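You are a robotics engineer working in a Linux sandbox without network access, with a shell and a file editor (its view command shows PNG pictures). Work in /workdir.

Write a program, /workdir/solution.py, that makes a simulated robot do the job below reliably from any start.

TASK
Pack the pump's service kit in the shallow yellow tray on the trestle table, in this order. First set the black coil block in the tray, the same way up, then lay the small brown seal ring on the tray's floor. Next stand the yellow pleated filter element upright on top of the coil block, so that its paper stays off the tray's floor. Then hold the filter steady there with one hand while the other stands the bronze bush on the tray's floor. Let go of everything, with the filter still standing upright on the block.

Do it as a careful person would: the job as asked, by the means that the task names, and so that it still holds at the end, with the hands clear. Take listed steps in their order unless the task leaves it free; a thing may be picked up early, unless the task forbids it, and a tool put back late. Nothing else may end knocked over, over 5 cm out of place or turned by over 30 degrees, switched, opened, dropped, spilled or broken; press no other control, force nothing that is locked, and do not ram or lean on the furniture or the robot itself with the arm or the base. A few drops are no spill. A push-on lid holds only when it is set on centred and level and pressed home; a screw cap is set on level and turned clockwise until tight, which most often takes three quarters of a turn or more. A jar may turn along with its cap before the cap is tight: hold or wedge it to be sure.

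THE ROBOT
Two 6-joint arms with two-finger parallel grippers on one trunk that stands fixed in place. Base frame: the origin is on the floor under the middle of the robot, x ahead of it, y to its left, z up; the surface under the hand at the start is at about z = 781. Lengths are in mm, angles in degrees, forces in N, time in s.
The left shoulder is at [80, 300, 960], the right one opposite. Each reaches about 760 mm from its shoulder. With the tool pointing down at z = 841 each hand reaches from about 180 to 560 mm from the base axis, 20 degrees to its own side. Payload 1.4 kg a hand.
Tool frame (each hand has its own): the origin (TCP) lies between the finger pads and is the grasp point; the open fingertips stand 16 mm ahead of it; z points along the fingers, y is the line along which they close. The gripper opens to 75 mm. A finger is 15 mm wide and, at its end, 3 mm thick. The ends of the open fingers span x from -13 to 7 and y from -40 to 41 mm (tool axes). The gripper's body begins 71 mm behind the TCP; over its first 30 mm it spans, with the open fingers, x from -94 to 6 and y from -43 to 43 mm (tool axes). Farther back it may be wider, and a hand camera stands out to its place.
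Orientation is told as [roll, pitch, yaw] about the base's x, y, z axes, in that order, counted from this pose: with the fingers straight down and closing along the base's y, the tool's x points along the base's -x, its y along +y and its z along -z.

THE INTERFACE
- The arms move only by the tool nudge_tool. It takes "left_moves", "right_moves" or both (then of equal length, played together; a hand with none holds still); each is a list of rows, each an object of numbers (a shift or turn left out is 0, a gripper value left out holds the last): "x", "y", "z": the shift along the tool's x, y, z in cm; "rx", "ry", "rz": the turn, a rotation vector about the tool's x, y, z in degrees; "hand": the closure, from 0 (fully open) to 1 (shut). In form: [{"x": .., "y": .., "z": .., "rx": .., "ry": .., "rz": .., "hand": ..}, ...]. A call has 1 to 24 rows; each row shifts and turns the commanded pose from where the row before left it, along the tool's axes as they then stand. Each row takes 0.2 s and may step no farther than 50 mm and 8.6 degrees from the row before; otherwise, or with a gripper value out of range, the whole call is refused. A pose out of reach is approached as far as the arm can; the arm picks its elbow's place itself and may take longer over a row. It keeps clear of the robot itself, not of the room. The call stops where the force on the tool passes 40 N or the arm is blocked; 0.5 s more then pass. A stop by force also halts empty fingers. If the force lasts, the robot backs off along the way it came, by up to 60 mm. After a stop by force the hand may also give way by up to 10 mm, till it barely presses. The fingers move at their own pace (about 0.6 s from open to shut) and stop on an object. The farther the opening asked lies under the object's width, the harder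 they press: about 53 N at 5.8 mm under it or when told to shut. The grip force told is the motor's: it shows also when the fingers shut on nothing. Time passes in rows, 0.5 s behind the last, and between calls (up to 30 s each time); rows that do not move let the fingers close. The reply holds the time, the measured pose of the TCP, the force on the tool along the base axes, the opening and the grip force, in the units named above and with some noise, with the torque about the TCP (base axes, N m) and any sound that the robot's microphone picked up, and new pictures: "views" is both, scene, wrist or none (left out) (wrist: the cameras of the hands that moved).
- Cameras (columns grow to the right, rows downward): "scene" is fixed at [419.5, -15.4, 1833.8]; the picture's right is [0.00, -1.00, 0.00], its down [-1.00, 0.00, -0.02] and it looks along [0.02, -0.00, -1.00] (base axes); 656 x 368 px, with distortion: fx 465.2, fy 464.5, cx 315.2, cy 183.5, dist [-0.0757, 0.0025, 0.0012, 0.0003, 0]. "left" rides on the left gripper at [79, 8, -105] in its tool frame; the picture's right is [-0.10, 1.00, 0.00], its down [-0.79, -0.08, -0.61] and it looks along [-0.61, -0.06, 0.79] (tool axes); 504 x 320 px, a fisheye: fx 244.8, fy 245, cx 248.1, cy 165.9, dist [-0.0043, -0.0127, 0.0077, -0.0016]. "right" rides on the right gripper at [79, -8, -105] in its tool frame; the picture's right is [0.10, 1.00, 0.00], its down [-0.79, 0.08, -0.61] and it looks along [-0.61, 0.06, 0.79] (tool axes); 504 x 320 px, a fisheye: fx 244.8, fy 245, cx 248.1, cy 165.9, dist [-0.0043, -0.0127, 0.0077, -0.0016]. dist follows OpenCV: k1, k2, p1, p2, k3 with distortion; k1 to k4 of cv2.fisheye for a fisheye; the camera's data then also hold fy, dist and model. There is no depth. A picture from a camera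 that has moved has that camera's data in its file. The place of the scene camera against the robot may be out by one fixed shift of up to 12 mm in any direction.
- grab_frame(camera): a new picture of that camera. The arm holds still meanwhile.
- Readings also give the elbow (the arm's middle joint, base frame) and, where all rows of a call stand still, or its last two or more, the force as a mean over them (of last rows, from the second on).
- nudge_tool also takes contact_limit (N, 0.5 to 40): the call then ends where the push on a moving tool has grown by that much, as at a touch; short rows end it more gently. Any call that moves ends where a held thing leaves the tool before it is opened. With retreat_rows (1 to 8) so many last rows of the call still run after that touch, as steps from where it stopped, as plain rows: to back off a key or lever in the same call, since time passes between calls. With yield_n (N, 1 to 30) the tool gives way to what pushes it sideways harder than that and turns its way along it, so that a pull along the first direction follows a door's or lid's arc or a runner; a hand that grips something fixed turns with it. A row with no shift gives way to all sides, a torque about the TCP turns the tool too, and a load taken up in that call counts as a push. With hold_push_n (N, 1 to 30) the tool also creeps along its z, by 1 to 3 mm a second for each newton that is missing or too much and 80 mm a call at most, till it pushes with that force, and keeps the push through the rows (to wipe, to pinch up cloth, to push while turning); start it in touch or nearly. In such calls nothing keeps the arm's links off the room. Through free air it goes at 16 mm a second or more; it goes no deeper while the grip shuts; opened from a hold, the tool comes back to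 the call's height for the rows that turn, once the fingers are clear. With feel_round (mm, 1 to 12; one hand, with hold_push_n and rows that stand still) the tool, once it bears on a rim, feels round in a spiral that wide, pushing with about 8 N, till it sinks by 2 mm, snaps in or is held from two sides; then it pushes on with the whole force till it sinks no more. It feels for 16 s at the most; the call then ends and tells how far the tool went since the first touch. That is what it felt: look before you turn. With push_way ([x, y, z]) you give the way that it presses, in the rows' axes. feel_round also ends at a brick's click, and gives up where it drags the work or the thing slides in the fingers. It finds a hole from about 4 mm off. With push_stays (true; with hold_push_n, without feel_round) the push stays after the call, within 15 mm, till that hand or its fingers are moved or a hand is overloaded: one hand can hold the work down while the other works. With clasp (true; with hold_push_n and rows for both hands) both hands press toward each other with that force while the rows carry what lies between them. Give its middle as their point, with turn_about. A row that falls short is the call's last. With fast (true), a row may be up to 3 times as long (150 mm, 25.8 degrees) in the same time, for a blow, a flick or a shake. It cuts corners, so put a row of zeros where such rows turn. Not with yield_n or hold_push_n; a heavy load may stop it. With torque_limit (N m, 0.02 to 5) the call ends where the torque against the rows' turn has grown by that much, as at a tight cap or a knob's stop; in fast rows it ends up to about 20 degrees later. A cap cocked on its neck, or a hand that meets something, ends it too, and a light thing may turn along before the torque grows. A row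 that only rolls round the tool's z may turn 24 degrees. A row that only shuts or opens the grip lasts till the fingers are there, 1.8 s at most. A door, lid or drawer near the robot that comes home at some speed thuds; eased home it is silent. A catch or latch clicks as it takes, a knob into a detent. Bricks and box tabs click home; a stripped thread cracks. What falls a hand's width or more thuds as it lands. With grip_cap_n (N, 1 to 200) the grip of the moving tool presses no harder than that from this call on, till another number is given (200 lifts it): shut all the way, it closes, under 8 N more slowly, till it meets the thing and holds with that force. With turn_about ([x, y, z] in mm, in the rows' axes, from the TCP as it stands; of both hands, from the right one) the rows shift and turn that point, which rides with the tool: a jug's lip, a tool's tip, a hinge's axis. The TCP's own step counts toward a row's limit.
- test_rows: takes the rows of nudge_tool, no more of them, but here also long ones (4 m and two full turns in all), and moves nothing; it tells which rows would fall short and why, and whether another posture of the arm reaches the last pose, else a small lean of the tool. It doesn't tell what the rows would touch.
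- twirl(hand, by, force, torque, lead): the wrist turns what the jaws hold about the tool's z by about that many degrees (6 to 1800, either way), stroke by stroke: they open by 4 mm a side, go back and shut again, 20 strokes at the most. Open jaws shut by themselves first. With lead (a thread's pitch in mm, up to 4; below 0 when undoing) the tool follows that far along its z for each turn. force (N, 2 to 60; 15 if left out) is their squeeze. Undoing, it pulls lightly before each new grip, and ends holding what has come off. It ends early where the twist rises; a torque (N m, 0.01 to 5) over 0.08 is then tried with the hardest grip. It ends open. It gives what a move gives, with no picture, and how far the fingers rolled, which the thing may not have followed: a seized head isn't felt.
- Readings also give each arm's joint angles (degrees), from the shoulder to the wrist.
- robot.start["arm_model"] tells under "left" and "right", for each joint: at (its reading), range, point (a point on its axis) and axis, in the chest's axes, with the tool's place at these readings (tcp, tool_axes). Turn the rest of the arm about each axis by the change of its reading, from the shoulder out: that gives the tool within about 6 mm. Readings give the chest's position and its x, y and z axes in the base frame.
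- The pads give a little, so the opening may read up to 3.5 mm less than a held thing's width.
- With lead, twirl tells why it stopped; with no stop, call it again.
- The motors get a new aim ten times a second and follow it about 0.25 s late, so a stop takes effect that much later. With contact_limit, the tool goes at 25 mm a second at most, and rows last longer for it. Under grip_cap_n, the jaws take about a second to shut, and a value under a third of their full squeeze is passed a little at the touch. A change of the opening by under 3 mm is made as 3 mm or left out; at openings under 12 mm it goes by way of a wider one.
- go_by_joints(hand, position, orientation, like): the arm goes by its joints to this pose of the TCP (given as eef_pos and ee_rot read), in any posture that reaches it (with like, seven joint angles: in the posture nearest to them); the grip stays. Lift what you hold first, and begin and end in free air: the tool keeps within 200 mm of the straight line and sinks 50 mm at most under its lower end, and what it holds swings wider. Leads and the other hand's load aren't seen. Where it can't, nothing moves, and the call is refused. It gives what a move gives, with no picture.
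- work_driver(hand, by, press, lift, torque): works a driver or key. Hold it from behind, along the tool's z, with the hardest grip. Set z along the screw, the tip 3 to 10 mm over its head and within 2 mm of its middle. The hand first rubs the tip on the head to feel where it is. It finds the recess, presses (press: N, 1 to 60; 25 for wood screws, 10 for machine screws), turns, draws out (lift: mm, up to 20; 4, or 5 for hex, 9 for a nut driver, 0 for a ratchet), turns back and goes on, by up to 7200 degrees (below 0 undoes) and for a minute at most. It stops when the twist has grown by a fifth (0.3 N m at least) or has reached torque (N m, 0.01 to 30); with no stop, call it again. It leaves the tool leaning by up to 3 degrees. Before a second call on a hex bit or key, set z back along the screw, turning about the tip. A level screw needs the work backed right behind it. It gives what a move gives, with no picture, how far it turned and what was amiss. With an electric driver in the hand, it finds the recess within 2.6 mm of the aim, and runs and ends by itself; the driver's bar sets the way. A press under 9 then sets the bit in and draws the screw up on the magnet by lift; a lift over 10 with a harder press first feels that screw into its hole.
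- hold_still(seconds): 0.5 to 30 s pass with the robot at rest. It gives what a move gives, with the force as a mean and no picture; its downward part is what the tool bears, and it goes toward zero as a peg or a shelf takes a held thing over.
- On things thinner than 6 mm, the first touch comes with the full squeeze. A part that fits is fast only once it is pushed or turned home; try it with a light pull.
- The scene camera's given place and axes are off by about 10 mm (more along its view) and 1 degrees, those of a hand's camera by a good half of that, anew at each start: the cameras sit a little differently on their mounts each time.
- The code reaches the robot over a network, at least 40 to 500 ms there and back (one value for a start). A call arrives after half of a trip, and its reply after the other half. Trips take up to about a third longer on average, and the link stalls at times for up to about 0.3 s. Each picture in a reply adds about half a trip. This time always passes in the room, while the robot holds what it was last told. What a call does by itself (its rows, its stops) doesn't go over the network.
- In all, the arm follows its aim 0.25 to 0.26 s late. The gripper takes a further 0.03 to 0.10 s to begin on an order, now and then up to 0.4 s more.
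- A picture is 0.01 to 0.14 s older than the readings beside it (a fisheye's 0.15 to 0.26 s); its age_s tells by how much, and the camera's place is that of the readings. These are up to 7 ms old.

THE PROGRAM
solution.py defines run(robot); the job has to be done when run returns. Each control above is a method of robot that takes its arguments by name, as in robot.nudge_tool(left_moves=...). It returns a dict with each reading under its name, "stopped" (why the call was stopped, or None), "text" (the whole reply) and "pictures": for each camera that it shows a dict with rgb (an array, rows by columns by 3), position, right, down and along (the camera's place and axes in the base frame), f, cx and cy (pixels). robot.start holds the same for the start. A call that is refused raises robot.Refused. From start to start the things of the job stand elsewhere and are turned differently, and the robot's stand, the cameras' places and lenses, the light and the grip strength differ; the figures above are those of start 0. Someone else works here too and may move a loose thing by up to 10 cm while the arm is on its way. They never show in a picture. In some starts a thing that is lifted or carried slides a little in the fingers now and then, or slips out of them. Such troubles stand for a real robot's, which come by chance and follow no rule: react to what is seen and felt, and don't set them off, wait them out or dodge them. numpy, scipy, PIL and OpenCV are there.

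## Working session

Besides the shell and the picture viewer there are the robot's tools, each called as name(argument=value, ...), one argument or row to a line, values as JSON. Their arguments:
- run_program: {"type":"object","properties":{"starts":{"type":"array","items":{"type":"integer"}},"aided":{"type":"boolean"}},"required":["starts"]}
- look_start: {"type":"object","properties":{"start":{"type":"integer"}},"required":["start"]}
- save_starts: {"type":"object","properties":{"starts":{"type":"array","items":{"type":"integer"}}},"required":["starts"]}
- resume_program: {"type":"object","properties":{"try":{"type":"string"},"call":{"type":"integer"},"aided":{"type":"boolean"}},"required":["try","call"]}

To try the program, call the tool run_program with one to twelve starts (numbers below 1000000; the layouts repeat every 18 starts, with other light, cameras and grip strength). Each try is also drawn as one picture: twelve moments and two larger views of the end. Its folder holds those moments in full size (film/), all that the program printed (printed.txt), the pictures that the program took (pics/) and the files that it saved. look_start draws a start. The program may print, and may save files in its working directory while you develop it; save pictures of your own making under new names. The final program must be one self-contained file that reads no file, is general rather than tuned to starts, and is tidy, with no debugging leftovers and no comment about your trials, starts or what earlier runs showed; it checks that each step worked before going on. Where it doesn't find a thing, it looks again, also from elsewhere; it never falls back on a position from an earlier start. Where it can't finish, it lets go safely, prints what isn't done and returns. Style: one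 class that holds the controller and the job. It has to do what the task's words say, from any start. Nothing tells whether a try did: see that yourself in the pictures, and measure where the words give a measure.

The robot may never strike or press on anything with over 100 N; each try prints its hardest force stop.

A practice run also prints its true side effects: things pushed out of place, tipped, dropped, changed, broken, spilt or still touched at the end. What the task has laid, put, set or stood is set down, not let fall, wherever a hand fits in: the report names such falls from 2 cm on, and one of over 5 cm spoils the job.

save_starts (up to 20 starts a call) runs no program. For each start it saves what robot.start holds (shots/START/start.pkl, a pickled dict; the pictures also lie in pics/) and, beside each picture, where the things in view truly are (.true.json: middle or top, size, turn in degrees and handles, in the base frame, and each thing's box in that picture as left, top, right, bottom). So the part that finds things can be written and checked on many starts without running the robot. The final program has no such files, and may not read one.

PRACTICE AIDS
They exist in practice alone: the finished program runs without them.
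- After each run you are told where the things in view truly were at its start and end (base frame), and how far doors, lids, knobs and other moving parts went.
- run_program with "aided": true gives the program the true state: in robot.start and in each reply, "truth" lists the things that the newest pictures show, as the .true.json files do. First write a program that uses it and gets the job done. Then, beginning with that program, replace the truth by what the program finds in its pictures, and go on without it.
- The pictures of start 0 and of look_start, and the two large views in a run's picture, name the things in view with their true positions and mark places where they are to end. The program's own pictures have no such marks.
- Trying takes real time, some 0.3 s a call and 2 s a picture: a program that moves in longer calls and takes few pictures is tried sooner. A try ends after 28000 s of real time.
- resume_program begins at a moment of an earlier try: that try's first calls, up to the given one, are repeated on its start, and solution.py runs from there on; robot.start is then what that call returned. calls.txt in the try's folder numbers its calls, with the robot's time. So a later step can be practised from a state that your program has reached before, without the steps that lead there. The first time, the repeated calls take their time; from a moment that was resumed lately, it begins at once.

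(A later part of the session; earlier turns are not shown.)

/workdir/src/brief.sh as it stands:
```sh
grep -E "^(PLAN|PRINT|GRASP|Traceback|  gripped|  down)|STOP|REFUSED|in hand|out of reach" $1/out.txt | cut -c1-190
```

```bash
cd /workdir/src; sed -n 470,500p c_job.py; ls /workdir /workdir/dev; ls /workdir/runs 2>/dev/null | tail -20; cat t_fuzz.py t_plan.py
```

```text
        return min(75, SHAPES[name].width + 16)

    def holds(self, hand, name, pose, grips, obstacles, slack=0):
        """For each grip: the least cost of having the hand on a part at this pose, and the pose spun to suit."""
        spins = (0, 180)
        if SHAPES[name].round:
            spins = np.arange(-90, 91, 15) + to_polar(hand, pose)[1] - yaw_of(pose)
        spun = np.array([pose @ turn('z', spin) for spin in spins])
        tools = spun @ inv(grips)[:, None]
        ways = np.stack([tools, tools @ shift(z=-STANDOFF / 2), tools @ shift(z=-STANDOFF),
                         shift(z=HOVER) @ tools, shift(z=55) @ tools], 2)
        margins = self.margins(hand, ways)
        margins[:, :, -1] += 6
        margins = margins.min(2)
        opening = self.clear_opening(name)
        behind_fingers = gripper(hand, opening).corners[gripper(hand, opening).corners[:, 2] < -60]
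        room = apply(tools, behind_fingers)[..., 2].min(-1) - TABLE - TRAY_FLOOR / 2
        possible = (margins.min(-1) > -2 * slack) & (room > 3 - slack)
        if possible.any():
            points = hand_points(hand, opening, ways[possible])
            room[possible] = np.minimum(room[possible], clearance(points, obstacles).min(-1))
        costs = (1.5 * (np.maximum(0, 1 - margins / 25) ** 2).sum(-1) + 2.5 * np.maximum(0, 1.25 - room / 20) ** 2
                 + (np.arccos(-tools[..., 2, 2].clip(-1, 1)) / 1.2) ** 2 + 0.3 * (1 - margins[..., 5] / 112) ** 2
                 + 4 * np.maximum(0, 1 - margins[..., 2] / 18) ** 2 + (np.arange(len(grips)) // len(TILTS))[:, None])
        costs[~possible | (room < 3 - slack)] = np.inf
        return costs.min(1), spun[costs.argmin(1)]

    def is_free(self, name, pose, room):
        others = self.standing(but=name)
        return clearance(apply(pose, BODIES[name].points), others + self.keep_out) > room

/workdir:
dev
m0.png
m1.png
m2.png
pics
runs
shots
solution.py
src
start0

/workdir/dev:
a.png
b.png
c_job_before_v2.py
cams.pkl
final_v1.py
final_v2.py
final_v3.py
inhand_007_start18.pkl
inhand_007_start19.pkl
inhand_007_start21.pkl
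inhand_007_start23.pkl
inhand_007_start24.pkl
inhand_007_start26.pkl
inhand_007_start27.pkl
inhand_007_start28.pkl
inhand_007_start29.pkl
inhand_007_start30.pkl
inhand_007_start32.pkl
inhand_007_start34.pkl
lib0.py
mont.py
ov0.py
sol007.py
st1.py
st2.py
st3.py
st4.py
st5.py
st6.py
st7.py
st8.py
trk.py
v0.py
v1.py
011_start311
011_start312
011_start313
011_start314
011_start315
011_start316
011_start317
011_start318
011_start319
011_start320
011_start321
011_start322
012_start102
012_start107
012_start111
012_start112
012_start212
012_start218
012_start219
012_start312
import sys,pickle,json,time,builtins,traceback
src=open('t_plan.py').read()
exec(src[:src.index('class Fake')]); exec(src[src.index('def layout'):src.index('for i in map')])
class Fake:
    class Refused(Exception): pass
    def __init__(s,start,seed):
        s.start={k:v for k,v in start.items() if k!='pictures'}; s.r=dict(s.start); s.cmd={}; s.rng=np.random.default_rng(seed); s.left=8; s.last=None; s.worst=(99,)
    def put(s,h,q):
        T=links(h,q)[-1]; s.r[h+'_eef_pos']=T[:3,3]; s.r[h+'_ee_rot']=Rotation.from_matrix(T[:3,:3]@np.diag([-1,1,-1])).as_euler('xyz',degrees=True); return T
    def nudge_tool(s,left_moves=None,right_moves=None,**kw):
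        h='left' if left_moves else 'right'; T=s.cmd.setdefault(h,K.motor_pose(h)); q=K.joints(h); rows=left_moves or right_moves; held=K.held[h]; s.r['stopped']=None
        kind=None
        if s.left and K.free_table is not None and 'x' in rows[0]:
            u=s.rng.random(); kind='slip' if held and held.lifted and u<.05 else 'block' if u>.98 else None
        at=s.rng.integers(len(rows))
        for i,row in enumerate(rows):
            v=[row.get(k,0) for k in('x','y','z','rx','ry','rz')]; assert norm(v[:3])<=5 and norm(v[3:])<=8.6
            T=T@twist(np.r_[np.array(v[:3])*10,np.radians(v[3:])])
            a=joints_for(h,T); a=a-droop(h,q,K.load(h)); a=a if K.load(h) or s.r[h+'_opening']!=60 or cur!=BLOCK or not K.held[h] else q
            q=np.clip(np.clip(q,a-FRICTION*1.1,a+FRICTION*1.1),JOINT_RANGE[0]-1,JOINT_RANGE[1]+1)
            if 'hand' in row: s.r[h+'_opening']=SHAPES[cur].width if row['hand']==1 else 75*(1-row['hand'])
            s.put(h,q)
            if i%2==0 and K.free_table is not None:
                tool=K.tool(h); P=hand_points(h,K.gap(h),tool)
                if held and held.lifted: P=np.vstack([P,apply(tool@held.grip,BODIES[held.name].points)])
                if held: s.last=held.name
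                for n in tr:
                    if n==s.last and 'let_go' in [f.name for f in traceback.extract_stack()] or n in K.carried() or held and (held.name==n or held.name==FILTER and n==BLOCK): continue
                    c=float(clearance(P,[(BODIES[n],K.pose(n) if n in K.things else tr[n])]))
                    if c<s.worst[0]: s.worst=(round(c,1),h,n,[f.name for f in traceback.extract_stack()[3:-3]][-4:])
                c=float(clearance(P,K.bodies(OTHER[h])))+12
                if c<s.worst[0]: s.worst=(round(c,1),h,'other arm',[f.name for f in traceback.extract_stack()[3:-3]][-4:])
            if i==at and kind=='slip':
                P=K.tool(h)@held.grip; P=shift(*P[:2,3],K.support(held.name,P))@turn('z',yaw_of(P))
                if P[0,3]<280 or clearance(apply(shift(z=.5)@P,SHAPES[held.name].points),K.standing(but=held.name))<0 or held.name!=FILTER and P[2,3]>800: continue
                tr[held.name]=P; s.r[h+'_opening']=0; s.r['stopped']='held thing left the tool'; break
            if i==at and kind=='block': s.r['stopped']='blocked'; break
        if s.r['stopped']: s.left-=1; T=links(h,q)[-1]
        s.cmd[h]=T
        return s.r
for i in map(int,sys.argv[1:]):
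    s,tr=layout(i); F=Fake(s,i); K=KitPacker(F); t0=time.time(); cur=None; msgs=[]
    def look(cam,*w):
        for n in tr:
            if n in K.carried(): continue
            if n not in K.things: K.locate(n,tr[n],1)
            K.things[n].seen=True; tr[n]=K.pose(n)
        return set(tr)
    K.look=look; g=K.grasp
    def grasp(hand,name,grip,pose=None):
        global cur; cur=name; g(hand,name,grip,pose)
    K.grasp=grasp
    def print(m,*a,**k):
        msgs.append(str(m).replace('Trying again: ','').replace('the ',''))
        if len(msgs)>6 and len(set(msgs[-6:]))==1 and 'blocked' not in msgs[-1]: raise StopIteration
    try: K.run()
    except StopIteration: msgs.append('STUCK')
    except Exception: msgs.append(traceback.format_exc())
    builtins.print(i,'OK  ' if 'packed' in msgs[-1] else 'FAIL',msgs[:-1] if 'packed' in msgs[-1] else msgs,F.worst,'[%.0fs]'%(time.time()-t0),flush=True)
    print=builtins.print
import sys,pickle,json,time
exec(open('a_geometry.py').read()+open('b_vision.py').read()+open('c_job.py').read())
np.set_printoptions(precision=0,suppress=True,linewidth=200)
NAMES={'kit tray':TRAY,'coil block':BLOCK,'small shaft seal':RING,'filter element':FILTER,'large bronze bush':BUSH}
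class Fake:
    class Refused(Exception): pass
    def __init__(s,start):
        s.start={k:v for k,v in start.items() if k!='pictures'}; s.r=dict(s.start); s.t=0; s.calls=0; s.cmd={}
    def nudge_tool(s,left_moves=None,right_moves=None,**kw):
        h='left' if left_moves else 'right'; T=s.cmd.setdefault(h,K.motor_pose(h)); s.calls+=1; q=K.joints(h)
        for row in left_moves or right_moves:
            v=[row.get(k,0) for k in('x','y','z','rx','ry','rz')]; assert norm(v[:3])<=5 and norm(v[3:])<=8.6
            T=T@twist(np.r_[np.array(v[:3])*10,np.radians(v[3:])]); s.t+=.2
            a=joints_for(h,T); a=a-droop(h,q,K.load(h)); a=a if K.load(h) or s.r[h+'_opening']!=60 or cur!=BLOCK or not K.held[h] else q; q=np.clip(q,a-FRICTION*1.1,a+FRICTION*1.1)
            if 'hand' in row: s.r[h+'_opening']=SHAPES[cur].width if row['hand']==1 else 75*(1-row['hand'])
        s.cmd[h]=T; T=links(h,q)[-1]; s.r[h+'_eef_pos']=T[:3,3]; s.r[h+'_ee_rot']=Rotation.from_matrix(T[:3,:3]@np.diag([-1,1,-1])).as_euler('xyz',degrees=True); s.r['stopped']=None; s.t+=.5
        return s.r
def layout(i):
    if i<18: src=i
    else: src=i%18
    tr={NAMES[t['name']]:shift(*t['centre'][:2],TABLE)@turn('z',t['yaw']) for t in json.load(open(f'../shots/{src}/pics/000_scene.true.json'))['things'] if t['name'] in NAMES}
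    if i==1003: tr=layout(3)[1]; tr[BUSH]=shift(15,-3)@tr[BUSH]; src=3
    elif i>=18:
        rng=np.random.default_rng(i); n=list(SHAPES)[rng.integers(5)]
        while 1:
            a=rng.uniform(0,7); d=rng.uniform(40,100); T=shift(d*np.cos(a),d*np.sin(a))@tr[n]
            if clearance(apply(T,SHAPES[n].points),[(SHAPES[m],tr[m]) for m in tr if m!=n])>10 and T[0,3]>290: tr[n]=T; print('moved',n,T[:2,3],end=' '); break
    return pickle.load(open(f'../shots/{src}/start.pkl','rb')),tr
for i in map(int,sys.argv[1:]):
    s,tr=layout(i); F=Fake(s); K=KitPacker(F); t0=time.time(); looks=[0]
    def look(cam,*w):
        looks[0]+=1
        for n in tr:
            if n not in K.things: K.locate(n,tr[n],1)
            K.things[n].seen=True
        return set(tr)
    K.look=look; g=K.grasp; lg=K.let_go
    def grasp(hand,name,grip,pose=None):
        global cur; cur=name; g(hand,name,grip,pose); p=to_polar(hand,K.tool(hand)); print('%s:%s r%d h%d t%d'%(hand[0].upper(),name[:4],p[0],p[3],round(p[4])),end='')
    def let_go(hand):
        n=K.held[hand].name; p=to_polar(hand,K.tool(hand)); T=K.tool(hand)@K.held[hand].grip; q=(inv(K.pose(TRAY))@T)[:2,3]*np.sign(K.pose(TRAY)[0,0])
        print(' > r%d h%d %s'%(p[0],p[3],q if K.lies_over(TRAY,T,TRAY_INSIDE) else 'RELAY'),end=' | '); lg(hand)
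    K.grasp=grasp; K.let_go=let_go
    import builtins; n=[0]
    def print(*a,**k):
        builtins.print(*a,**k)
        if str(a[0]).startswith('Trying'):
            n[0]+=1
            if n[0]>2: raise StopIteration
    print(i,end=' ')
    try: K.run()
    except StopIteration: pass
    pass; print('[%.0fs]'%(time.time()-t0),end=' ',flush=True)
```

```bash
cd /workdir/runs; bash ../src/brief.sh 012_start219 | head -70; echo; bash ../src/brief.sh 012_start111 | head -50
```

```text
PLAN coil block () left  (34.4s)
GRASP left coil block
  gripped at [422.1 -30.1 820.9 -17.   38.3] TCP in part [ 2.1 -0.  40.1]
      in hand: change [-0.2 -0.  -0.6] [ 0.1  0.1 -0. ] err[-1.3 -0.7 -1.3] yaw-0.8 tilt 0.5
      in hand: change [ 0.  -0.1 -0. ] [ 0.   0.  -0.1] err[-1.4 -0.2 -3.1] yaw-0.2 TILT 1 tilt 0.2
      in hand: change [-0.1 -0.  -0. ] [-0.   0.1 -0.1] err[-0.3 -0.8 -0.6] yaw0.2 tilt 0.3
      in hand: change [-0.1 -0.1  0. ] [-0.   0.  -0.1] err[-0.9 -4.5  2.7] yaw0.2 TILT 1 tilt 0.4
  down at [567.2 -47.1 828.8  46.5  38.3] part [ 443.2 -116.5  788.1] in tray [ 59.3 -34.1   7.1]
PLAN seal ring () left relay (8.8s)
GRASP left seal ring
  gripped at [551.3  -0.8 798.8   0.3  20.3] TCP in part [-3.2 -0.  17.9]
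      in hand: change [-0.  0.  0.] [ 0. -0.  0.] err[-0.1 -1.9  1.4] TILT 1 tilt 0.7
      in hand: change [-0.  0.  0.] [ 0. -0.  0.] err[-1.4 -1.6 -0.5] TILT 1 tilt 0.3
      in hand: change [-0.  0.  0.] [ 0. -0.  0.] err[-1.7 -2.7 -1. ] TILT 1 tilt 0.5
      in hand: change [-0.  0.  0.] [ 0. -0.  0.] err[-1.4 -1.2 -2. ] TILT 1 tilt 0.4
  down at [442.4 -31.2 797.2  -0.2  20.5] part [441.1  68.9 779.4] in tray [  63.7 -219.6   -1.8]
PLAN seal ring () right  (1.3s)
GRASP right seal ring
  gripped at [525.   44.1 800.6   0.2  19.8] TCP in part [-4.8 -0.  19.5]
      in hand: change [-0.  0.  0.] [ 0. -0. -0.] err[-3.  -1.6 -0.1] TILT 1 tilt 0.7
      in hand: change [-0.  0.  0.] [ 0. -0. -0.] err[-0.9 -4.8 -0.1] TILT 1 tilt 0.7
      in hand: change [-0.  0.  0.] [ 0. -0. -0.] err[-0.9 -3.  -0.7] tilt 0.2
      in hand: change [-0.  0.  0.] [ 0. -0. -0.] err[-1.4 -3.7  0.1] tilt 0.3
  down at [453.5  14.5 804.  -75.5  19.6] part [ 501.3 -190.4  784.5] in tray [ 0.6 39.8  3.5]
PLAN filter element () left  (0.3s)
GRASP left filter element
  gripped at [561.7 -22.6 863.4   0.4  38.3] TCP in part [ 1.5  0.  81.4]
      in hand: change [-1.4 -0.1  0.7] [-0.   0.7 -0. ] err[-0.8 -2.2  3.1] tilt 1.0
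      in hand: change [3.6 0.3 1. ] [ 0.2 -2.5  0. ] err[ 1.  -2.3  4.3] tilt 1.5
      in hand: change [-2.  -0.3 -0.2] [-0.1  0.7 -0. ] err[-1.5 -1.8  1.6] TILT 1 tilt 0.2
  down at [571.  -47.2 932.1   0.5  38. ] part [ 446.4 -118.1  852.2] in tray [ 56.5 -32.5  71. ]
PLAN bush () left  (11.6s)
GRASP right filter element
  gripped at [431.1  25.3 930.7  15.1  50.6] TCP in part [ 3.3  0.  80.3]
GRASP left bush
  gripped at [693.9  -6.6 810.1   0.1  54.2] TCP in part [-12.8   0.   29.8]
      in hand: change [ 0.7 -0.1  0.4] [ 0.1 -0.4 -0. ] err[ 0.5 -3.7  1.6] TILT 1 tilt 0.2
      in hand: change [0.2 0.1 0.2] [-0.  -0.2 -0. ] err[-1.8 -3.8  3.1] TILT 19 tilt 20.1
      in hand: change [5.2 0.2 0. ] [-0.1  3.3  0. ] err[ 1.7 -9.9  1.8] tilt 2.8
      in hand: change [-0.  0. -0.] [-0.  0.  0.] err[ 4.2 -7.7  0.8] TILT 2 tilt 0.2
  down at [671.4 -39.2 814.8 -15.4  57.7] part [ 592.7 -140.7  786.8] in tray [-89.6 -11.8   5.8]
PLAN filter element () right  (0.3s)
GRASP right filter element
  gripped at [423.9  25.1 924.5   0.   29.4] TCP in part [-5.2  0.  74.2]
      in hand: change [-1.1 -0.3  1.3] [-0.2  1.6 -0. ] err[ 0.2 -4.2  1.5] tilt 1.5
      in hand: change [ 2.7  0.4 -0.3] [-0.1  0.2  0. ] err[ 2.2 -0.8  1.8] TILT 2 tilt 0.5
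      in hand: change [ 0.4  0.4 -0. ] [-0.  0.  0.] err[ 2.8 -1.3  1.7] TILT 2 tilt 0.3
      in hand: change [-2.1 -0.6 -0.1] [0.1 0.2 0. ] err[ 0.8 -2.2  1.8] TILT 2 tilt 0.4
  down at [420.8  27.2 923.9   0.   33. ] part [ 443.1 -103.4  851.1] in tray [ 61.3 -47.8  69.9]
PLAN bush () right  (7.0s)
GRASP right bush
  gripped at [552.1  17.  810.3  15.2  30.1] TCP in part [-2.  -0.  25.4]
      in hand: change [ 0.6 -0.1 -0.4] [0.  0.5 0. ] err[ 0.8 -3.2 -0.5] tilt 0.8
GRASP left filter element
  gripped at [558.5 -46.8 931.9 -14.8  55.7] TCP in part [ 3.   0.  80.6]
      in hand: change [ 3.8  0.2 -1.2] [-0.1 -0.7 -0. ] err[ 4.3 -1.3 -1. ] TILT 1 tilt 0.6
      in hand: change [-0.5  0.2  0.2] [ 0.1 -0.  -0. ] err[ 3.7 -1.7 -0.4] tilt 0.5
      in hand: change [ 0.1  0.  -0.1] [ 0.  0. -0.] err[ 3.9 -2.7 -0.9] tilt 0.0
  down at [544.8  13.9 811.7   0.3  30.8] part [ 595.  -167.7  784.9] in tray [-91.   15.1   3.9]
PRINT The kit is packed.

PLAN coil block () left  (36.1s)
GRASP left coil block
  gripped at [413.8 -30.3 818.1 -16.2  37.9] TCP in part [-1.1 -0.  37.1]
      in hand: change [-0.1 -0.1  0.1] [-0.2  0.1  0.1] err[-6.9  0.  -0.8] yaw0.5 tilt 0.5
      in hand: change [ 0. -0.  0.] [-0.1  0.   0. ] err[-4.9  1.3 -0.9] yaw0.4 TILT 2 tilt 1.0
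      in hand: change [-0.2 -0.  -0.1] [ 0.   0.1 -0.1] err[-4.5  0.3  0. ] yaw0.6 TILT 1 tilt 0.5
      in hand: change [-0.2  0.  -0.1] [ 0.   0.2 -0. ] err[-3.  -2.3  1.5] yaw0.6 TILT 1 tilt 0.2
  down at [564.  -47.6 825.8  47.1  38.9] part [ 441.6 -117.1  788.6] in tray [ 58.  -32.1   7.7]
PLAN seal ring () left relay (9.6s)
GRASP left seal ring
  gripped at [547.3  -0.2 800.4   0.   20.7] TCP in part [-1.2 -0.  19.5]
      in hand: change [ 0.  0. -0.] [-0. -0. -0.] err[-6.1  2.1  0.2] TILT 1 tilt 0.7
      in hand: change [ 0.  0. -0.] [-0. -0. -0.] err[-6.8 -1.1 -0.7] TILT 1 tilt 0.7
      in hand: change [ 0.  0. -0.] [-0. -0. -0.] err[-6.6 -0.9 -0.9] TILT 1 tilt 0.6
      in hand: change [ 0.  0. -0.] [-0. -0. -0.] err[-5.6  0.2 -0.2] TILT 1 tilt 0.7
  down at [456.8 -34.6 799.7   0.2  20.1] part [436.7  39.9 780.1] in tray [  64.1 -188.9   -0.8]
PLAN seal ring () right  (1.3s)
GRASP right seal ring
  gripped at [504.5  42.  798.7  -0.   20. ] TCP in part [-3.5  0.  17.9]
      in hand: change [0. 0. 0.] [ 0. -0.  0.] err[-4.7 -0.3  0.2] TILT 1 tilt 0.7
      in hand: change [0. 0. 0.] [ 0. -0.  0.] err[-3.1 -4.9 -0.5] TILT 1 tilt 0.6
      in hand: change [0. 0. 0.] [ 0. -0.  0.] err[-4.4 -3.1 -0.3] TILT 1 tilt 0.9
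      in hand: change [0. 0. 0.] [ 0. -0.  0.] err[-4.5 -4.1  0.1] tilt 0.4
  down at [450.4  14.5 802.2 -75.2  19.8] part [ 497.5 -190.2  784.2] in tray [ 2.  41.3  3.4]
PLAN filter element () left  (0.3s)
GRASP left filter element
  gripped at [555.1 -22.7 861.8   0.3  37.7] TCP in part [-0.4 -0.  79.8]
      in hand: change [ 2.8 -0.   2.4] [ 0.1 -2.9  0. ] err[-4.8 -1.   4.3] tilt 2.6
      in hand: change [-3.3  0.1 -1.1] [ 0.1  2.  -0. ] err[-6.2 -1.9  3.4] TILT 4 tilt 2.7
      in hand: change [-1.1  0.1 -0.7] [ 0.1  1.1 -0. ] err[-5.5 -2.4  2.3] TILT 1 tilt 0.9
  down at [564.6 -47.4 930.9   0.5  38.6] part [ 442.3 -115.7  851.4] in tray [ 57.9 -34.   70.5]
PLAN bush () left  (12.7s)
GRASP right filter element
  gripped at [424.4  25.8 928.7  15.   49.9] TCP in part [-0.  -0.  78.2]
GRASP left bush
  gripped at [690.6  -6.4 816.1   0.2  55.5] TCP in part [-11.6  -0.   35.1]
    #195 t469 l 11 rows [758.2 219.  868.1] F [-3.5  0.2 -3. ] op 6.5 0.1  STOP stopped in row 11 (left hand): the held thing left the tool; the commanded pose is now the measured one
PRINT Trying again: the bush has left the fingers.
PLAN bush () left  (12.8s)
GRASP right filter element
  gripped at [425.9  25.7 930.7  15.2  50.3] TCP in part [ 1.2  0.  80. ]
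GRASP left bush
  gripped at [691.2  -6.5 802.4   0.2  54.7] TCP in part [-12.1  -0.   21.5]
      in hand: change [-0.6 -0.   1.5] [0.1 1.1 0. ] err[-2.5  0.3  1.9] tilt 1.1
PRINT Trying again: the left hand cannot have the bush there.
PRINT Trying again: the left hand cannot have the bush there.
PRINT Trying again: the left hand cannot have the bush there.
PRINT Trying again: the left hand cannot have the bush there.
PRINT Trying again: the left hand cannot have the bush there.
PRINT Trying again: the left hand cannot have the bush there.
```

```bash
cd /workdir/runs; grep -n "GRASP left bush" 012_start111/out.txt; awk '/GRASP left bush/{c++} c>=1' 012_start111/out.txt | head -90 | cut -c1-200
```

```text
385:GRASP left bush
467:GRASP left bush
GRASP left bush
    #180 t436 l 3 rows [331.4 411.7 970.4] F [-0.4 -0.1  0.4] op 52.3 0.2  
    #181 t442 l 22 rows [691.1 226.9 974.8] F [-9.3  1.5 -1.6] op 52.3 0.0  
         miss [-1.9 -0.8 -5.3] [ 0.3  0.5 -0.1]
    #182 look left want []: bush 0.76  (0.4s)
    #183 t445 l 9 rows [696.2 225.4 873.6] F [0.7 0.2 2.2] op 52.3 0.1  
         miss [ 3.3 -0.7  4.5] [-0.3 -0.4 -0. ]
    #184 look left want ['bush']: bush 0.58  (1.0s)
        bush [755.5 221.1 780.7]  err[-6.5 -0.9 -0.1]
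    #185 t448 l 7 rows [720.  224.1 845.6] F [-9.3  1.1  0.7] op 52.3 0.0  
         miss [-1.3  1.8 -3.4] [-0.3 -0.2 -0.1]
    #186 look left want ['bush']: bush 0.57  (1.6s)
        bush [767.9 219.4 780.5] NEW err[ 5.9 -2.6 -0.2]
    #187 t452 l 5 rows [733.6 220.  849.9] F [-11.4   1.8   0.9] op 52.3 0.1  
         miss [-0.3 -0.5  2. ] [ 0.2  0.  -0.1]
    #188 t454 l 8 rows [754.3 218.6 832.9] F [-11.7   1.8   1.1] op 52.3 0.0  
         miss [ 0.   0.8 -0.9] [-0.3 -0.2 -0. ]
    #189 look left want ['bush']: bush 0.53  (2.2s)
        bush [757.8 220.8 781. ] NEW err[-4.2 -1.2  0.2]
    #190 t458 l 7 rows [742.3 219.5 827.2] F [11.3 -1.3 -1.8] op 52.3 0.1  
         miss [-1.9  0.3 -6.8] [-0.1  0.4  0.1]
    #191 t460 l 5 rows [743.2 219.3 830.5] F [ 1.5 -0.2 -2.3] op 52.3 0.0  
         miss [-1.   0.  -3.6] [-0.1  0.2 -0.1]
    #192 t463 l 9 rows [752.2 217.7 829.7] F [-11.3   1.5   1. ] op 52.3 0.0  
         miss [-0.  -0.6  1.2] [ 0.1 -0.5  0. ]
    #193 t464 l 3 rows [751.3 218.6 825.4] F [ 6.9 -0.6 -0.6] op 52.3 0.0  
    #194 t466 l 4 rows [751.3 218.9 825.2] F [ 2.7 -0.4 -0. ] op 35.1 36.5 {'grip_cap_n': 35} 
  gripped at [690.6  -6.4 816.1   0.2  55.5] TCP in part [-11.6  -0.   35.1]
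    #195 t469 l 11 rows [758.2 219.  868.1] F [-3.5  0.2 -3. ] op 6.5 0.1  STOP stopped in row 11 (left hand): the held thing left the tool; the commanded pose is now the measured one
PRINT Trying again: the bush has left the fingers.
LET GO left
    #196 t471 l 3 rows [758.2 218.8 868. ] F [ 4.1 -0.6  0.3] op 52.1 0.0  
    #197 t474 l 10 rows [698.7 226.8 911. ] F [ 8.4 -1.4 -0.6] op 52.1 0.1  
         miss [-0.4  0.4 -2. ] [ 0.   0.2 -0. ]
    #198 look left want ['bush']: bush 0.71  (0.8s)
        bush [759.4 221.9 781.1] NEW err[-1.6  0.9  0.4]
    #199 t477 l 7 rows [697.7 226.8 980.5] F [ 0.9 -0.1 -2.8] op 52.1 0.0  
         miss [-1.2 -0.7 -3.1] [-0.1  0.2  0. ]
    #200 t482 l 22 rows [335.7 411.4 977. ] F [4.9 1.3 1.7] op 52.1 0.2  
         miss [ 0.4 -1.8  2.7] [-0.1 -0.3 -0. ]
LET GO right
    #201 t484 r 3 rows [ 448.  -115.   923.5] F [0.2 0.  0.1] op 74.8 0.0  
    #202 t486 r 10 rows [ 408.3 -149.4  978.3] F [1.8 1.6 0.1] op 74.8 0.0  
         miss [0.9 0.2 1. ] [ 0.4 -0.2 -0.1]
    #203 look right want ['filt']: tray 0.88, filt 0.73, coil 0.70  (1.3s)
        filter element [ 442.4 -115.7  850.5]  err[-3.6 -2.7  0.8]
    #204 t492 r 16 rows [ 332.1 -403.6  983.1] F [-4.1  2.1 -2.4] op 74.8 0.1  
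         miss [-1.1 -1.1 -0.8] [-0.5  0.3  0.3]
    #205 t493 r 4 rows [ 334.  -403.7  976. ] F [ 4.  -1.7  2.1] op 74.8 0.1  
         miss [ 0.9 -0.3  2.1] [-0.  -0.  -0.2]
    #206 look scene want ['tray', 'coil', 'seal', 'filt', 'bush']: tray 0.91, filt 0.79, bush 0.66, seal 0.60, coil 0.56  (3.3s)
        tray [ 499.8 -150.2  780.8]  err[-5.2 -3.2  0.7] yaw-0.3
        filter element [ 442.4 -115.7  850.5]  err[-3.6 -2.7  0.8]
        coil block [ 441.7 -114.5  785. ]  err[-5.3 -3.5  0.5] yaw0.6
        seal ring [ 496.1 -187.6  784.8]  err[-4.9 -1.6 -0.2]
        bush [756.9 221.6 781.2]  err[-4.1  0.6  0.5]
PLAN bush () left  (12.8s)
GRASP right filter element
    #207 t514 r 16 rows [ 406.7 -149.8  970.5] F [5.2 0.4 1.8] op 74.8 0.0  
         miss [-1.5  1.2 -0. ] [ 0.  -0.2 -0.2]
    #208 look right want ['filt']: tray 0.88, filt 0.74, coil 0.71  (1.6s)
        filter element [ 442.3 -115.6  850.6]  err[-3.7 -2.6  0.8]
    #209 t518 r 7 rows [ 425.4 -134.   940.4] F [-4.6 -2.4 -1.3] op 74.8 0.1  
         miss [-2.1 -1.7 -7.1] [-0.3  0.9  0.2]
    #210 t519 r 4 rows [ 429.2 -131.1  947.4] F [ 0.  -0.6 -2.3] op 74.8 0.0  
         miss [1.6 1.3 0.1] [-0.1 -0.2 -0.3]
    #211 look right want ['filt']: tray 0.88, coil 0.72, filt 0.67  (2.2s)
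        filter element [ 442.3 -115.5  850.6]  err[-3.7 -2.5  0.9]
    #212 t524 r 9 rows [ 441.2 -119.9  927.9] F [-4.2 -1.8 -0.1] op 74.8 0.0  
         miss [-0.7 -0.2 -3.8] [-0.2  0.3  0.2]
    #213 look right want ['filt']: tray 0.87, coil 0.72, filt 0.68  (2.4s)
        filter element [ 442.3 -115.4  850.7]  err[-3.7 -2.4  0.9]
    #214 t528 r 5 rows [ 443.9 -119.2  934.5] F [ 2.4  0.8 -0.6] op 74.8 0.1  
         miss [2.  0.4 2.7] [ 0.2 -0.4  0.1]
    #215 t531 r 7 rows [ 446.2 -113.8  922.1] F [-3.  -1.7  0.5] op 74.8 0.0  
         miss [-1.3  0.8 -3.5] [-0.   0.3  0.1]
    #216 t532 r 5 rows [ 449.1 -114.7  926.3] F [ 1.3  0.9 -1.9] op 74.8 0.0  
         miss [ 1.5 -0.1  0.8] [-0.1 -0.3 -0.3]
    #217 t534 r 4 rows [ 449.2 -114.3  926.2] F [1.9 0.8 1.2] op 74.8 0.1  
    #218 t537 r 4 rows [ 449.  -114.3  925.5] F [2.2 0.8 1.6] op 57.8 18.0 {'grip_cap_n': 20} 
  gripped at [425.9  25.7 930.7  15.2  50.3] TCP in part [ 1.2  0.  80. ]
    #219 t538 r 3 rows [ 448.9 -114.   925.4] F [2.1 0.3 2.8] op 57.8 18.1  
GRASP left bush
    #220 t543 l 22 rows [695.4 228.2 985.7] F [-9.7  1.2 -2. ] op 52.1 0.0  
         miss [-1.6  0.5 -0.4] [-0.   0.2  0.3]
    #221 look left want []:   (0.2s)
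    #222 t546 l 9 rows [699.5 227.  866.1] F [0.4 0.  2.1] op 52.1 0.2  
         miss [2.8 0.6 3.2] [-0.1 -0.2  0.1]
    #223 look left want ['bush']: bush 0.60  (1.0s)
        bush [756.7 221.1 781.2]  err[-4.3  0.1  0.5]
```

```bash
cd /workdir/runs; awk '/GRASP left bush/{c++} c>=1' 012_start219/out.txt | head -110 | cut -c1-200
```

```text
GRASP left bush
    #184 t468 l 3 rows [326.7 415.5 972.9] F [-0.4  0.   0.1] op 51.0 0.2  
    #185 t473 l 23 rows [694.1 223.3 981.3] F [-9.5  1.4 -1.7] op 51.0 0.0  
         miss [ 0.5 -3.9 -1. ] [0.1 0.4 0.3]
    #186 look left want []:   (0.2s)
    #187 t477 l 10 rows [695.5 224.2 867.6] F [ 1.3 -0.1  1.8] op 51.0 0.1  
         miss [ 2.2 -2.1 -1.5] [ 0.2 -0.2  0.1]
    #188 look left want ['bush']: bush 0.60  (1.2s)
        bush [762.  219.3 780.3]  err[-0.  -2.7 -0.4]
    #189 t481 l 7 rows [720.1 223.5 841.8] F [-9.6  0.7  1.1] op 51.0 0.1  
         miss [-2.1 -0.4 -7.3] [-0.   0.4  0.1]
    #190 t482 l 5 rows [722.9 223.7 850.5] F [-4.7  0.3 -1.2] op 51.0 0.1  
         miss [ 0.8 -0.3  1.3] [-0.2  0.1  0. ]
    #191 look left want ['bush']: bush 0.42  (1.3s)
        bush [762.  219.4 780.3]  err[-0.  -2.6 -0.4]
    #192 t487 l 11 rows [743.  222.9 828. ] F [-11.2   1.1   1.1] op 51.0 0.0  
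         miss [ 0.2  1.  -7.4] [-0.   0.5 -0.2]
    #193 t489 l 6 rows [742.9 220.3 827.6] F [ 8.3 -1.3 -1.3] op 51.0 0.2  
         miss [ 0.1 -1.6 -7.8] [ 0.2  0.5 -0.1]
    #194 t491 l 5 rows [740.2 223.6 828.5] F [ 7.6 -0.9 -1.9] op 51.0 0.0  
         miss [-2.5  1.7 -6.9] [-0.2  0.3 -0.1]
    #195 t493 l 5 rows [743.1 220.2 839.8] F [-4.7  0.9 -1.4] op 51.0 0.1  
         miss [ 0.4 -1.8  4.3] [ 0.  -0.1  0.2]
    #196 t495 l 9 rows [740.9 222.9 825.7] F [ 1.5 -0.3  1.1] op 51.0 0.1  
         miss [-1.8  1.  -9.7] [-0.1  0.4 -0. ]
    #197 look left want ['bush']: bush 0.38  (1.4s)
        bush [762.1 219.4 780.3]  err[ 0.1 -2.6 -0.4]
    #198 t499 l 6 rows [741.  222.2 830. ] F [-2.5  0.3 -1.8] op 51.0 0.0  
         miss [-1.9  0.4 -5.2] [ 0.   0.7 -0. ]
    #199 t501 l 5 rows [745.  221.1 836.9] F [-3.1  0.5 -0.7] op 51.0 0.1  
         miss [ 2.2 -0.7  1.5] [-0.  -0.4 -0.2]
    #200 t504 l 9 rows [750.3 220.2 823.1] F [-11.6   1.5   0.9] op 51.0 0.0  
         miss [-0.8 -0.6 -6.6] [-0.   0.  -0.2]
    #201 t506 l 7 rows [749.8 221.  825.5] F [ 2.5 -0.3 -0.9] op 51.0 0.0  
         miss [-1.3  0.2 -4.1] [-0.   0.7  0.1]
    #202 t508 l 5 rows [750.1 220.  825.1] F [-9.4  0.9  0.9] op 51.0 0.0  
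    #203 t510 l 4 rows [748.9 219.8 821. ] F [-4.3  0.7  0.6] op 34.8 34.2 {'grip_cap_n': 35} 
  gripped at [693.9  -6.6 810.1   0.1  54.2] TCP in part [-12.8   0.   29.8]
      TRUTH moved bush [762.0, 223.0, 798.0] -> [761.0, 223.0, 813.0] tilt 1
    #204 t513 l 11 rows [748.3 221.1 838.5] F [ 1.7 -0.6 -4.3] op 34.8 34.5  
         miss [-0.9  1.2 -8.2] [-0.2  0.6 -0.1]
      in hand: change [ 0.7 -0.1  0.4] [ 0.1 -0.4 -0. ] err[ 0.5 -3.7  1.6] TILT 1 tilt 0.2
    #205 look left want []:   (0.2s)
SET DOWN left
      TRUTH moved bush [761.0, 223.0, 813.0] -> [765.0, 223.0, 1072.0] tilt 20
    #206 t518 l 15 rows [ 745.2  223.9 1094.1] F [-0.1 -0.4 -4. ] op 34.6 34.4  
         miss [-0.1  0.5  1.6] [-0.1 -0.4  0.1]
      TRUTH moved bush [765.0, 223.0, 1072.0] -> [594.0, -137.0, 1069.0] tilt 19
    #207 t524 l 21 rows [ 580.3 -128.5 1094.1] F [ 9.4 -7.2  1.5] op 34.6 33.9  
         miss [-1.1 -0.6 -0.6] [-0.1  0.1 -0.2]
      in hand: change [0.2 0.1 0.2] [-0.  -0.2 -0. ] err[-1.8 -3.8  3.1] TILT 19 tilt 20.1
    #208 look left want []:   (0.2s)
      TRUTH moved bush [594.0, -137.0, 1069.0] -> [595.0, -132.0, 830.0] tilt 0
    #209 t528 l 14 rows [ 584.5 -131.2  856.7] F [-4.4  3.5 -0.9] op 34.6 33.7  
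         miss [1.5 0.6 3.3] [-0.3 -0.4 -0. ]
    #210 look scene want []: tray 0.82, filt 0.64, coil 0.40, seal 0.32  (1.1s)
      in hand: change [5.2 0.2 0. ] [-0.1  3.3  0. ] err[ 1.7 -9.9  1.8] tilt 2.8
    #211 look left want []: coil 0.65, seal 0.60, tray 0.43  (1.2s)
      TRUTH moved bush [595.0, -132.0, 829.0] -> [586.0, -129.0, 821.0] tilt 2
    #212 t533 l 7 rows [ 577.3 -126.3  848.8] F [ 6.9 -5.1 -3. ] op 34.6 33.8  
         miss [-0.3  0.4 -3.5] [-0.   0.6  0.2]
      TRUTH moved bush [586.0, -129.0, 821.0] -> [586.0, -130.0, 810.0] tilt 2
    #213 t536 l 10 rows [ 576.7 -127.   836. ] F [ 0.5 -0.5  0.3] op 34.6 34.6  
         miss [-0.9 -0.2 -1.4] [-0.   0.2  0.1]
      in hand: change [-0.  0. -0.] [-0.  0.  0.] err[ 4.2 -7.7  0.8] TILT 2 tilt 0.2
    #214 look left want []: tray 0.71  (0.4s)
    #215 t539 l 6 rows [ 578.4 -127.9  828.5] F [-0.7  0.   0.8] op 34.6 33.6  
         miss [ 0.8 -0.9  1. ] [-0.  -0.5 -0.1]
    #216 t540 l 3 rows [ 578.9 -128.1  828.4] F [-3.   1.9  1.5] op 34.6 34.0  
    #217 t542 l 3 rows [ 580.  -129.   828.5] F [-3.7  2.6  2.1] op 34.6 34.0  
    #218 t543 l 3 rows [ 578.7 -129.7  828.3] F [-5.6  3.7  0.5] op 34.6 33.6  
  down at [671.4 -39.2 814.8 -15.4  57.7] part [ 592.7 -140.7  786.8] in tray [-89.6 -11.8   5.8]
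LET GO left
    #219 t545 l 3 rows [ 581.2 -128.9  829.4] F [-4.2  3.2  1.3] op 51.6 0.0  
      TRUTH moved coil block [444.0, -110.0, 817.0] -> [435.0, -100.0, 817.0] tilt 0
    #220 t548 l 10 rows [543.6 -81.9 867.3] F [ 5.9 -4.9 -1.7] op 51.6 0.0  
         miss [-2.9 -2.  -6.5] [ 0.1  1.  -0.2]
      TRUTH moved bush [586.0, -130.0, 810.0] -> [589.0, -133.0, 802.0] tilt 0
    #221 look left want ['bush']: tray 0.72, filt 0.59, bush 0.55  (1.3s)
        bush [ 594.1 -140.8  785.2]  err[ 5.1 -7.8  0.4]
    #222 t554 l 18 rows [ 546.3  -80.2 1085. ] F [-8.3  5.7 -4.2] op 51.6 0.2  
         miss [ 2.5 -0.4 -2.3] [0.1 0.3 0. ]
    #223 t560 l 24 rows [ 411.9  362.1 1075.2] F [4.7 1.3 3.7] op 51.6 0.1  
    #224 t562 l 7 rows [ 330.3  413.7 1075.2] F [3.6 0.9 2.9] op 51.6 0.2  
         miss [ 1.7 -1.8 -1.1] [-0.3  1.2  0.1]
    #225 t564 l 8 rows [327.  416.1 975.7] F [-0.4  0.7  1.8] op 51.6 0.0  
         miss [-1.8  2.4 -0. ] [-0.3  0.7 -0.1]
LET GO right
    #226 t566 r 3 rows [ 452.8 -114.4  925.2] F [-0.8 -0.2  0.7] op 75.0 0.0  
    #227 t569 r 10 rows [ 411.8 -148.8  975.8] F [ 2.   1.5 -0.3] op 75.0 0.0  
         miss [ 0.2  0.4 -2.1] [-0.  -0.1 -0.4]
    #228 look right want ['filt']: tray 0.87, bush 0.68, filt 0.68  (1.6s)
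        filter element [ 448.1 -117.8  850.3]  err[-0.9 -4.8  0.5]
    #229 t572 r 5 rows [ 410.2 -151.7 1013.1] F [-1.3  0.8 -3.4] op 75.0 0.1  
         miss [-1.8 -2.9 -2.8] [0.1 0.6 0.2]
    #230 t577 r 16 rows [ 333.2 -401.2 1018. ] F [-1.8  1.5 -2.1] op 75.0 0.1  
         miss [ 1.8  1.  -1.9] [-0.3  0.2  0. ]
    #231 t579 r 6 rows [ 331.3 -404.8  972.4] F [ 0.9 -0.9  1.9] op 75.0 0.1  
         miss [ 0.8 -2.  -1.6] [-0.1  0.2 -0.2]
    #232 look scene want ['tray', 'coil', 'seal', 'filt', 'bush']: tray 0.92, filt 0.68, bush 0.61, seal 0.36, coil 0.60  (2.2s)
        tray [ 503.7 -152.   781.1]  err[-0.3 -4.   1. ] yaw0.3
        filter element [ 448.2 -117.8  850.3]  err[-0.8 -4.8  0.5]
        coil block [ 435.1 -104.1  785. ] NEW err[ 0.1 -4.1  0.5] yaw-0.6
        seal ring [ 501.1 -189.5  784.8]  err[-1.9 -2.5 -0.2]
        bush [ 590.2 -138.   785. ]  err[ 1.2 -5.   0.3]
PLAN filter element () right  (0.3s)
GRASP right filter element
    #233 t584 r 6 rows [ 331.1 -402.6 1029.7] F [ 0.   0.6 -2.3] op 75.0 0.0  
         miss [-1.2  1.6  1. ] [0.4 0.4 0.2]
    #234 t588 r 18 rows [ 418.3 -133.6 1027.1] F [-3.8 -1.7 -1.6] op 75.0 0.0  
```

```bash
cd /workdir/runs; for r in 012_start*; do echo == $r; awk '/GRASP .* seal ring/{p=1;n=0} p{buf[n++]=$0} /gripped at/{if(p){for(i=(n>9?n-9:0);i<n;i++)print buf[i]};p=0}' $r/out.txt | grep -v "look\|seal ring \[" | cut -c1-130; done
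```

```text
== 012_start102
    #69 t181 l 8 rows [504.8 185.3 806.7] F [ 0.1 -0.   1.9] op 66.8 0.1  
         miss [ 0.5 -1.  -0.9] [ 0.1 -0.1 -0.2]
    #71 t184 l 5 rows [505.9 186.4 797.2] F [-2.5  0.7  2.2] op 66.8 0.1  
         miss [-0.   0.5 -0.8] [-0.1  0.2 -0.1]
    #72 t185 l 4 rows [508.8 184.6 798.2] F [ 1.8 -0.5 -0.5] op 66.8 0.0  
    #73 t189 l 4 rows [509.1 185.  799.6] F [0.3 0.1 0.5] op 40.2 8.0 {'grip_cap_n': 10} 
  gripped at [467.2 -14.2 800.9   0.1  10.4] TCP in part [ 1.4  0.  20.1]
    #101 t242 r 8 rows [400.1  94.1 810.8] F [-5.1 -6.   0.4] op 66.8 0.2  
         miss [-0.4 -0.1 -2.4] [0.  0.2 0.1]
    #103 t245 r 5 rows [401.4  97.2 802.4] F [-4.4 -4.9  1.1] op 66.8 0.1  
         miss [-1.5  0.4 -1.6] [-0.4  0.  -0.1]
    #104 t246 r 3 rows [400.3  98.2 802.6] F [1.4 1.1 1.8] op 66.8 0.1  
    #105 t249 r 4 rows [400.3  98.2 802.4] F [0.5 0.4 0.9] op 43.0 5.5 {'grip_cap_n': 10} 
  gripped at [526.6  49.  798.4   0.   20.2] TCP in part [-4.5 -0.  17.2]
== 012_start107
    #68 t177 l 8 rows [378.5 186.3 807.4] F [-0.7 -0.2  2. ] op 67.0 0.1  
         miss [-0.9  0.8 -0.7] [-0.1  0.  -0.2]
    #70 t180 l 5 rows [380.  184.5 797.9] F [1.  0.1 0.9] op 67.0 0.0  
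         miss [-0.8 -0.4 -0.6] [0. 0. 0.]
    #71 t181 l 3 rows [380.  185.  797.8] F [ 2.2 -0.2 -0.8] op 67.0 0.1  
    #72 t183 l 4 rows [380.2 185.2 797.8] F [-0.9  0.1 -0.1] op 42.9 4.1 {'grip_cap_n': 10} 
  gripped at [348.  -20.3 798.5   0.4  10. ] TCP in part [-2.6 -0.  17.7]
    #111 t267 r 8 rows [419.1 -66.9 808.8] F [-1.6 -1.2  1.7] op 67.0 0.0  
         miss [-1.4  0.9  0.2] [-0.5 -0.2  0.1]
    #113 t271 r 5 rows [419.7 -64.7 797.4] F [-0.1 -0.9  2.6] op 67.0 0.0  
         miss [-0.5 -0.4 -1.9] [0.3 0.2 0.2]
    #114 t272 r 3 rows [420.  -65.  797.7] F [3.1 1.3 0.6] op 67.0 0.0  
    #115 t275 r 4 rows [419.  -64.3 797.5] F [1.  0.2 0.8] op 40.6 9.2 {'grip_cap_n': 10} 
  gripped at [434.4  33.  797.8  60.3  20. ] TCP in part [-3.7  0.  16.9]
== 012_start111
    #67 t190 l 8 rows [607.7 293.6 813.1] F [-10.7   0.1   0.3] op 67.0 0.0  
         miss [-0.8 -0.1  0.8] [-0.   0.2  0.1]
    #69 t193 l 6 rows [614.8 294.  803.5] F [-9.7  0.4  0.3] op 67.0 0.1  
         miss [2.7 0.5 0.6] [-0.1 -0.7 -0.1]
    #70 t194 l 3 rows [614.7 294.8 803.9] F [ 3.6 -0.6 -0.2] op 67.0 0.0  
    #71 t197 l 4 rows [614.7 294.8 803.7] F [ 1.3 -0.3  0.2] op 42.6 5.6 {'grip_cap_n': 10} 
  gripped at [547.3  -0.2 800.4   0.   20.7] TCP in part [-1.2 -0.  19.5]
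    #104 t264 r 8 rows [438.8  29.2 806.9] F [-5.5 -3.8  0.7] op 67.0 0.0  
         miss [-1.  -0.9 -1.8] [ 0.2  0.2 -0.1]
    #106 t268 r 5 rows [443.9  33.3 799.2] F [-5.3 -4.3  0.9] op 67.0 0.0  
         miss [ 1.6  0.6 -0.1] [ 0.  -0.3 -0. ]
    #107 t269 r 3 rows [443.5  33.6 798.7] F [3.4 3.2 0.8] op 67.0 0.1  
    #108 t272 r 4 rows [442.1  33.2 798.5] F [1.7 1.5 0.8] op 41.2 14.8 {'grip_cap_n': 10} 
  gripped at [504.5  42.  798.7  -0.   20. ] TCP in part [-3.5  0.  17.9]
== 012_start112
    #68 t178 l 8 rows [441.5 235.7 808.3] F [-3.   0.8  1.6] op 67.1 0.1  
         miss [ 0.9 -0.2 -1.3] [-0.1  0.1  0. ]
    #70 t181 l 5 rows [444.4 235.  799.8] F [-2.3  0.7  3. ] op 67.1 0.0  
         miss [ 0.2  0.1 -0.2] [-0.1 -0.1  0.1]
    #71 t182 l 3 rows [444.3 235.8 800.1] F [-0.4  0.6  0.9] op 67.1 0.0  
    #72 t185 l 4 rows [444.7 235.6 800.3] F [-1.8  0.4  0.7] op 42.5 14.7 {'grip_cap_n': 10} 
  gripped at [384.7  -8.6 800.   -0.   20.2] TCP in part [-3.3 -0.  19. ]
== 012_start212
    #68 t178 l 6 rows [342.  234.9 798.2] F [-5.9  1.2  5.3] op 67.0 0.1  
         miss [-3.4  0.2  0.9] [0.1 0.5 0. ]
    #69 t179 l 4 rows [342.4 235.1 798.1] F [-5.2  0.1  7.4] op 67.0 0.1  
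         miss [-3.   0.4  0.8] [ 0.2  0.9 -0.1]
    #70 t181 l 4 rows [341.6 233.7 798.6] F [2.6 0.4 2.1] op 67.0 0.0  
    #71 t183 l 4 rows [342.3 234.1 798.4] F [0.3 0.1 1.5] op 41.0 11.0 {'grip_cap_n': 10} 
  gripped at [277.9 -13.3 800.9 -14.7  19.2] TCP in part [-6.2 -0.  19.8]
== 012_start218
    #76 t190 l 5 rows [484.6 121.8 798.3] F [ 0.9 -1.7  3.6] op 67.0 0.0  
         miss [-1.9  1.3 -1.3] [-0.2  0.6  0.4]
    #77 t192 l 5 rows [484.3 120.5 798.8] F [ 2.6 -0.9  0.8] op 67.0 0.5  
         miss [-2.2 -0.  -0.8] [-0.3  0.3  0.3]
    #78 t193 l 3 rows [485.2 121.  799.3] F [ 2.5 -1.   0.5] op 67.0 0.0  
    #79 t197 l 4 rows [483.8 121.7 799. ] F [-0.5 -0.2  0.5] op 40.4 7.9 {'grip_cap_n': 10} 
  gripped at [458.9 -22.5 798.5  44.9   9.4] TCP in part [-3.9  0.  17.8]
    #109 t257 r 6 rows [382.  -29.3 808.2] F [-0.7  0.1 -2.4] op 67.0 0.1  
         miss [-0.4 -0.6 -1.6] [0.1 0.5 0. ]
    #110 t259 r 7 rows [382.6 -29.2 798. ] F [-0.6 -0.   2.6] op 66.8 0.1  
         miss [-1.1 -1.8 -2. ] [-0.1  0.9  0.1]
    #111 t260 r 3 rows [382.6 -29.2 798.2] F [-2.6 -1.9  0.2] op 67.0 0.2  
    #112 t262 r 4 rows [383.  -29.4 798.1] F [-2.2 -1.8  0.6] op 42.2 13.5 {'grip_cap_n': 10} 
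  gripped at [421.6  40.9 797.4  -0.    9.1] TCP in part [-3.8  0.  16.4]
== 012_start219
    #73 t209 l 8 rows [609.4 292.3 810.7] F [-4.8  0.2  0.5] op 66.9 0.2  
         miss [ 0.9 -0.6 -2.1] [-0.1 -0.5 -0. ]
    #75 t212 l 5 rows [612.4 292.7 802.3] F [-11.    0.1   0.4] op 66.9 0.1  
         miss [ 0.3 -0.8 -0.8] [-0.1 -0.3 -0.1]
    #76 t214 l 3 rows [612.4 291.9 802.2] F [-0.1 -0.2  0.9] op 66.9 0.0  
    #77 t216 l 4 rows [612.7 291.6 802.2] F [ 4.  -0.2  1.3] op 42.9 5.4 {'grip_cap_n': 10} 
  gripped at [551.3  -0.8 798.8   0.3  20.3] TCP in part [-3.2 -0.  17.9]
    #107 t282 r 8 rows [439.5  57.7 808.6] F [-6.5 -5.3  0.4] op 67.0 0.0  
         miss [ 0.1 -0.9 -1.1] [ 0.   0.1 -0.2]
    #109 t286 r 5 rows [440.5  62.4 800.9] F [-6.6 -6.7  0.4] op 67.0 0.1  
         miss [-1.3  1.1  0.5] [-0.  -0.  -0.3]
    #110 t288 r 3 rows [441.   61.5 800.4] F [0.5 0.1 0.1] op 67.0 0.0  
    #111 t291 r 4 rows [440.1  61.5 801.2] F [-1.8 -1.9  0.1] op 39.6 8.8 {'grip_cap_n': 10} 
  gripped at [525.   44.1 800.6   0.2  19.8] TCP in part [-4.8 -0.  19.5]
== 012_start312
    #74 t186 l 4 rows [416.1 248.7 809. ] F [-4.7 -0.3  0.9] op 67.0 0.1  
         miss [-0.7  0.5 -1.9] [0.1 0.1 0.1]
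    #75 t188 l 5 rows [419.5 247.2 802.4] F [-5.2  0.8  1.6] op 67.0 0.0  
         miss [-0.7 -0.5  0.9] [-0.  -0.1  0.1]
    #76 t189 l 3 rows [419.6 247.  802.7] F [3.5 0.  0.2] op 67.0 0.1  
    #77 t192 l 4 rows [419.5 247.6 802.5] F [0.1 0.1 0.3] op 40.5 8.1 {'grip_cap_n': 10} 
  gripped at [358.4  -6.9 800.6  -0.2  20.2] TCP in part [-4.5  0.  19.7]
```

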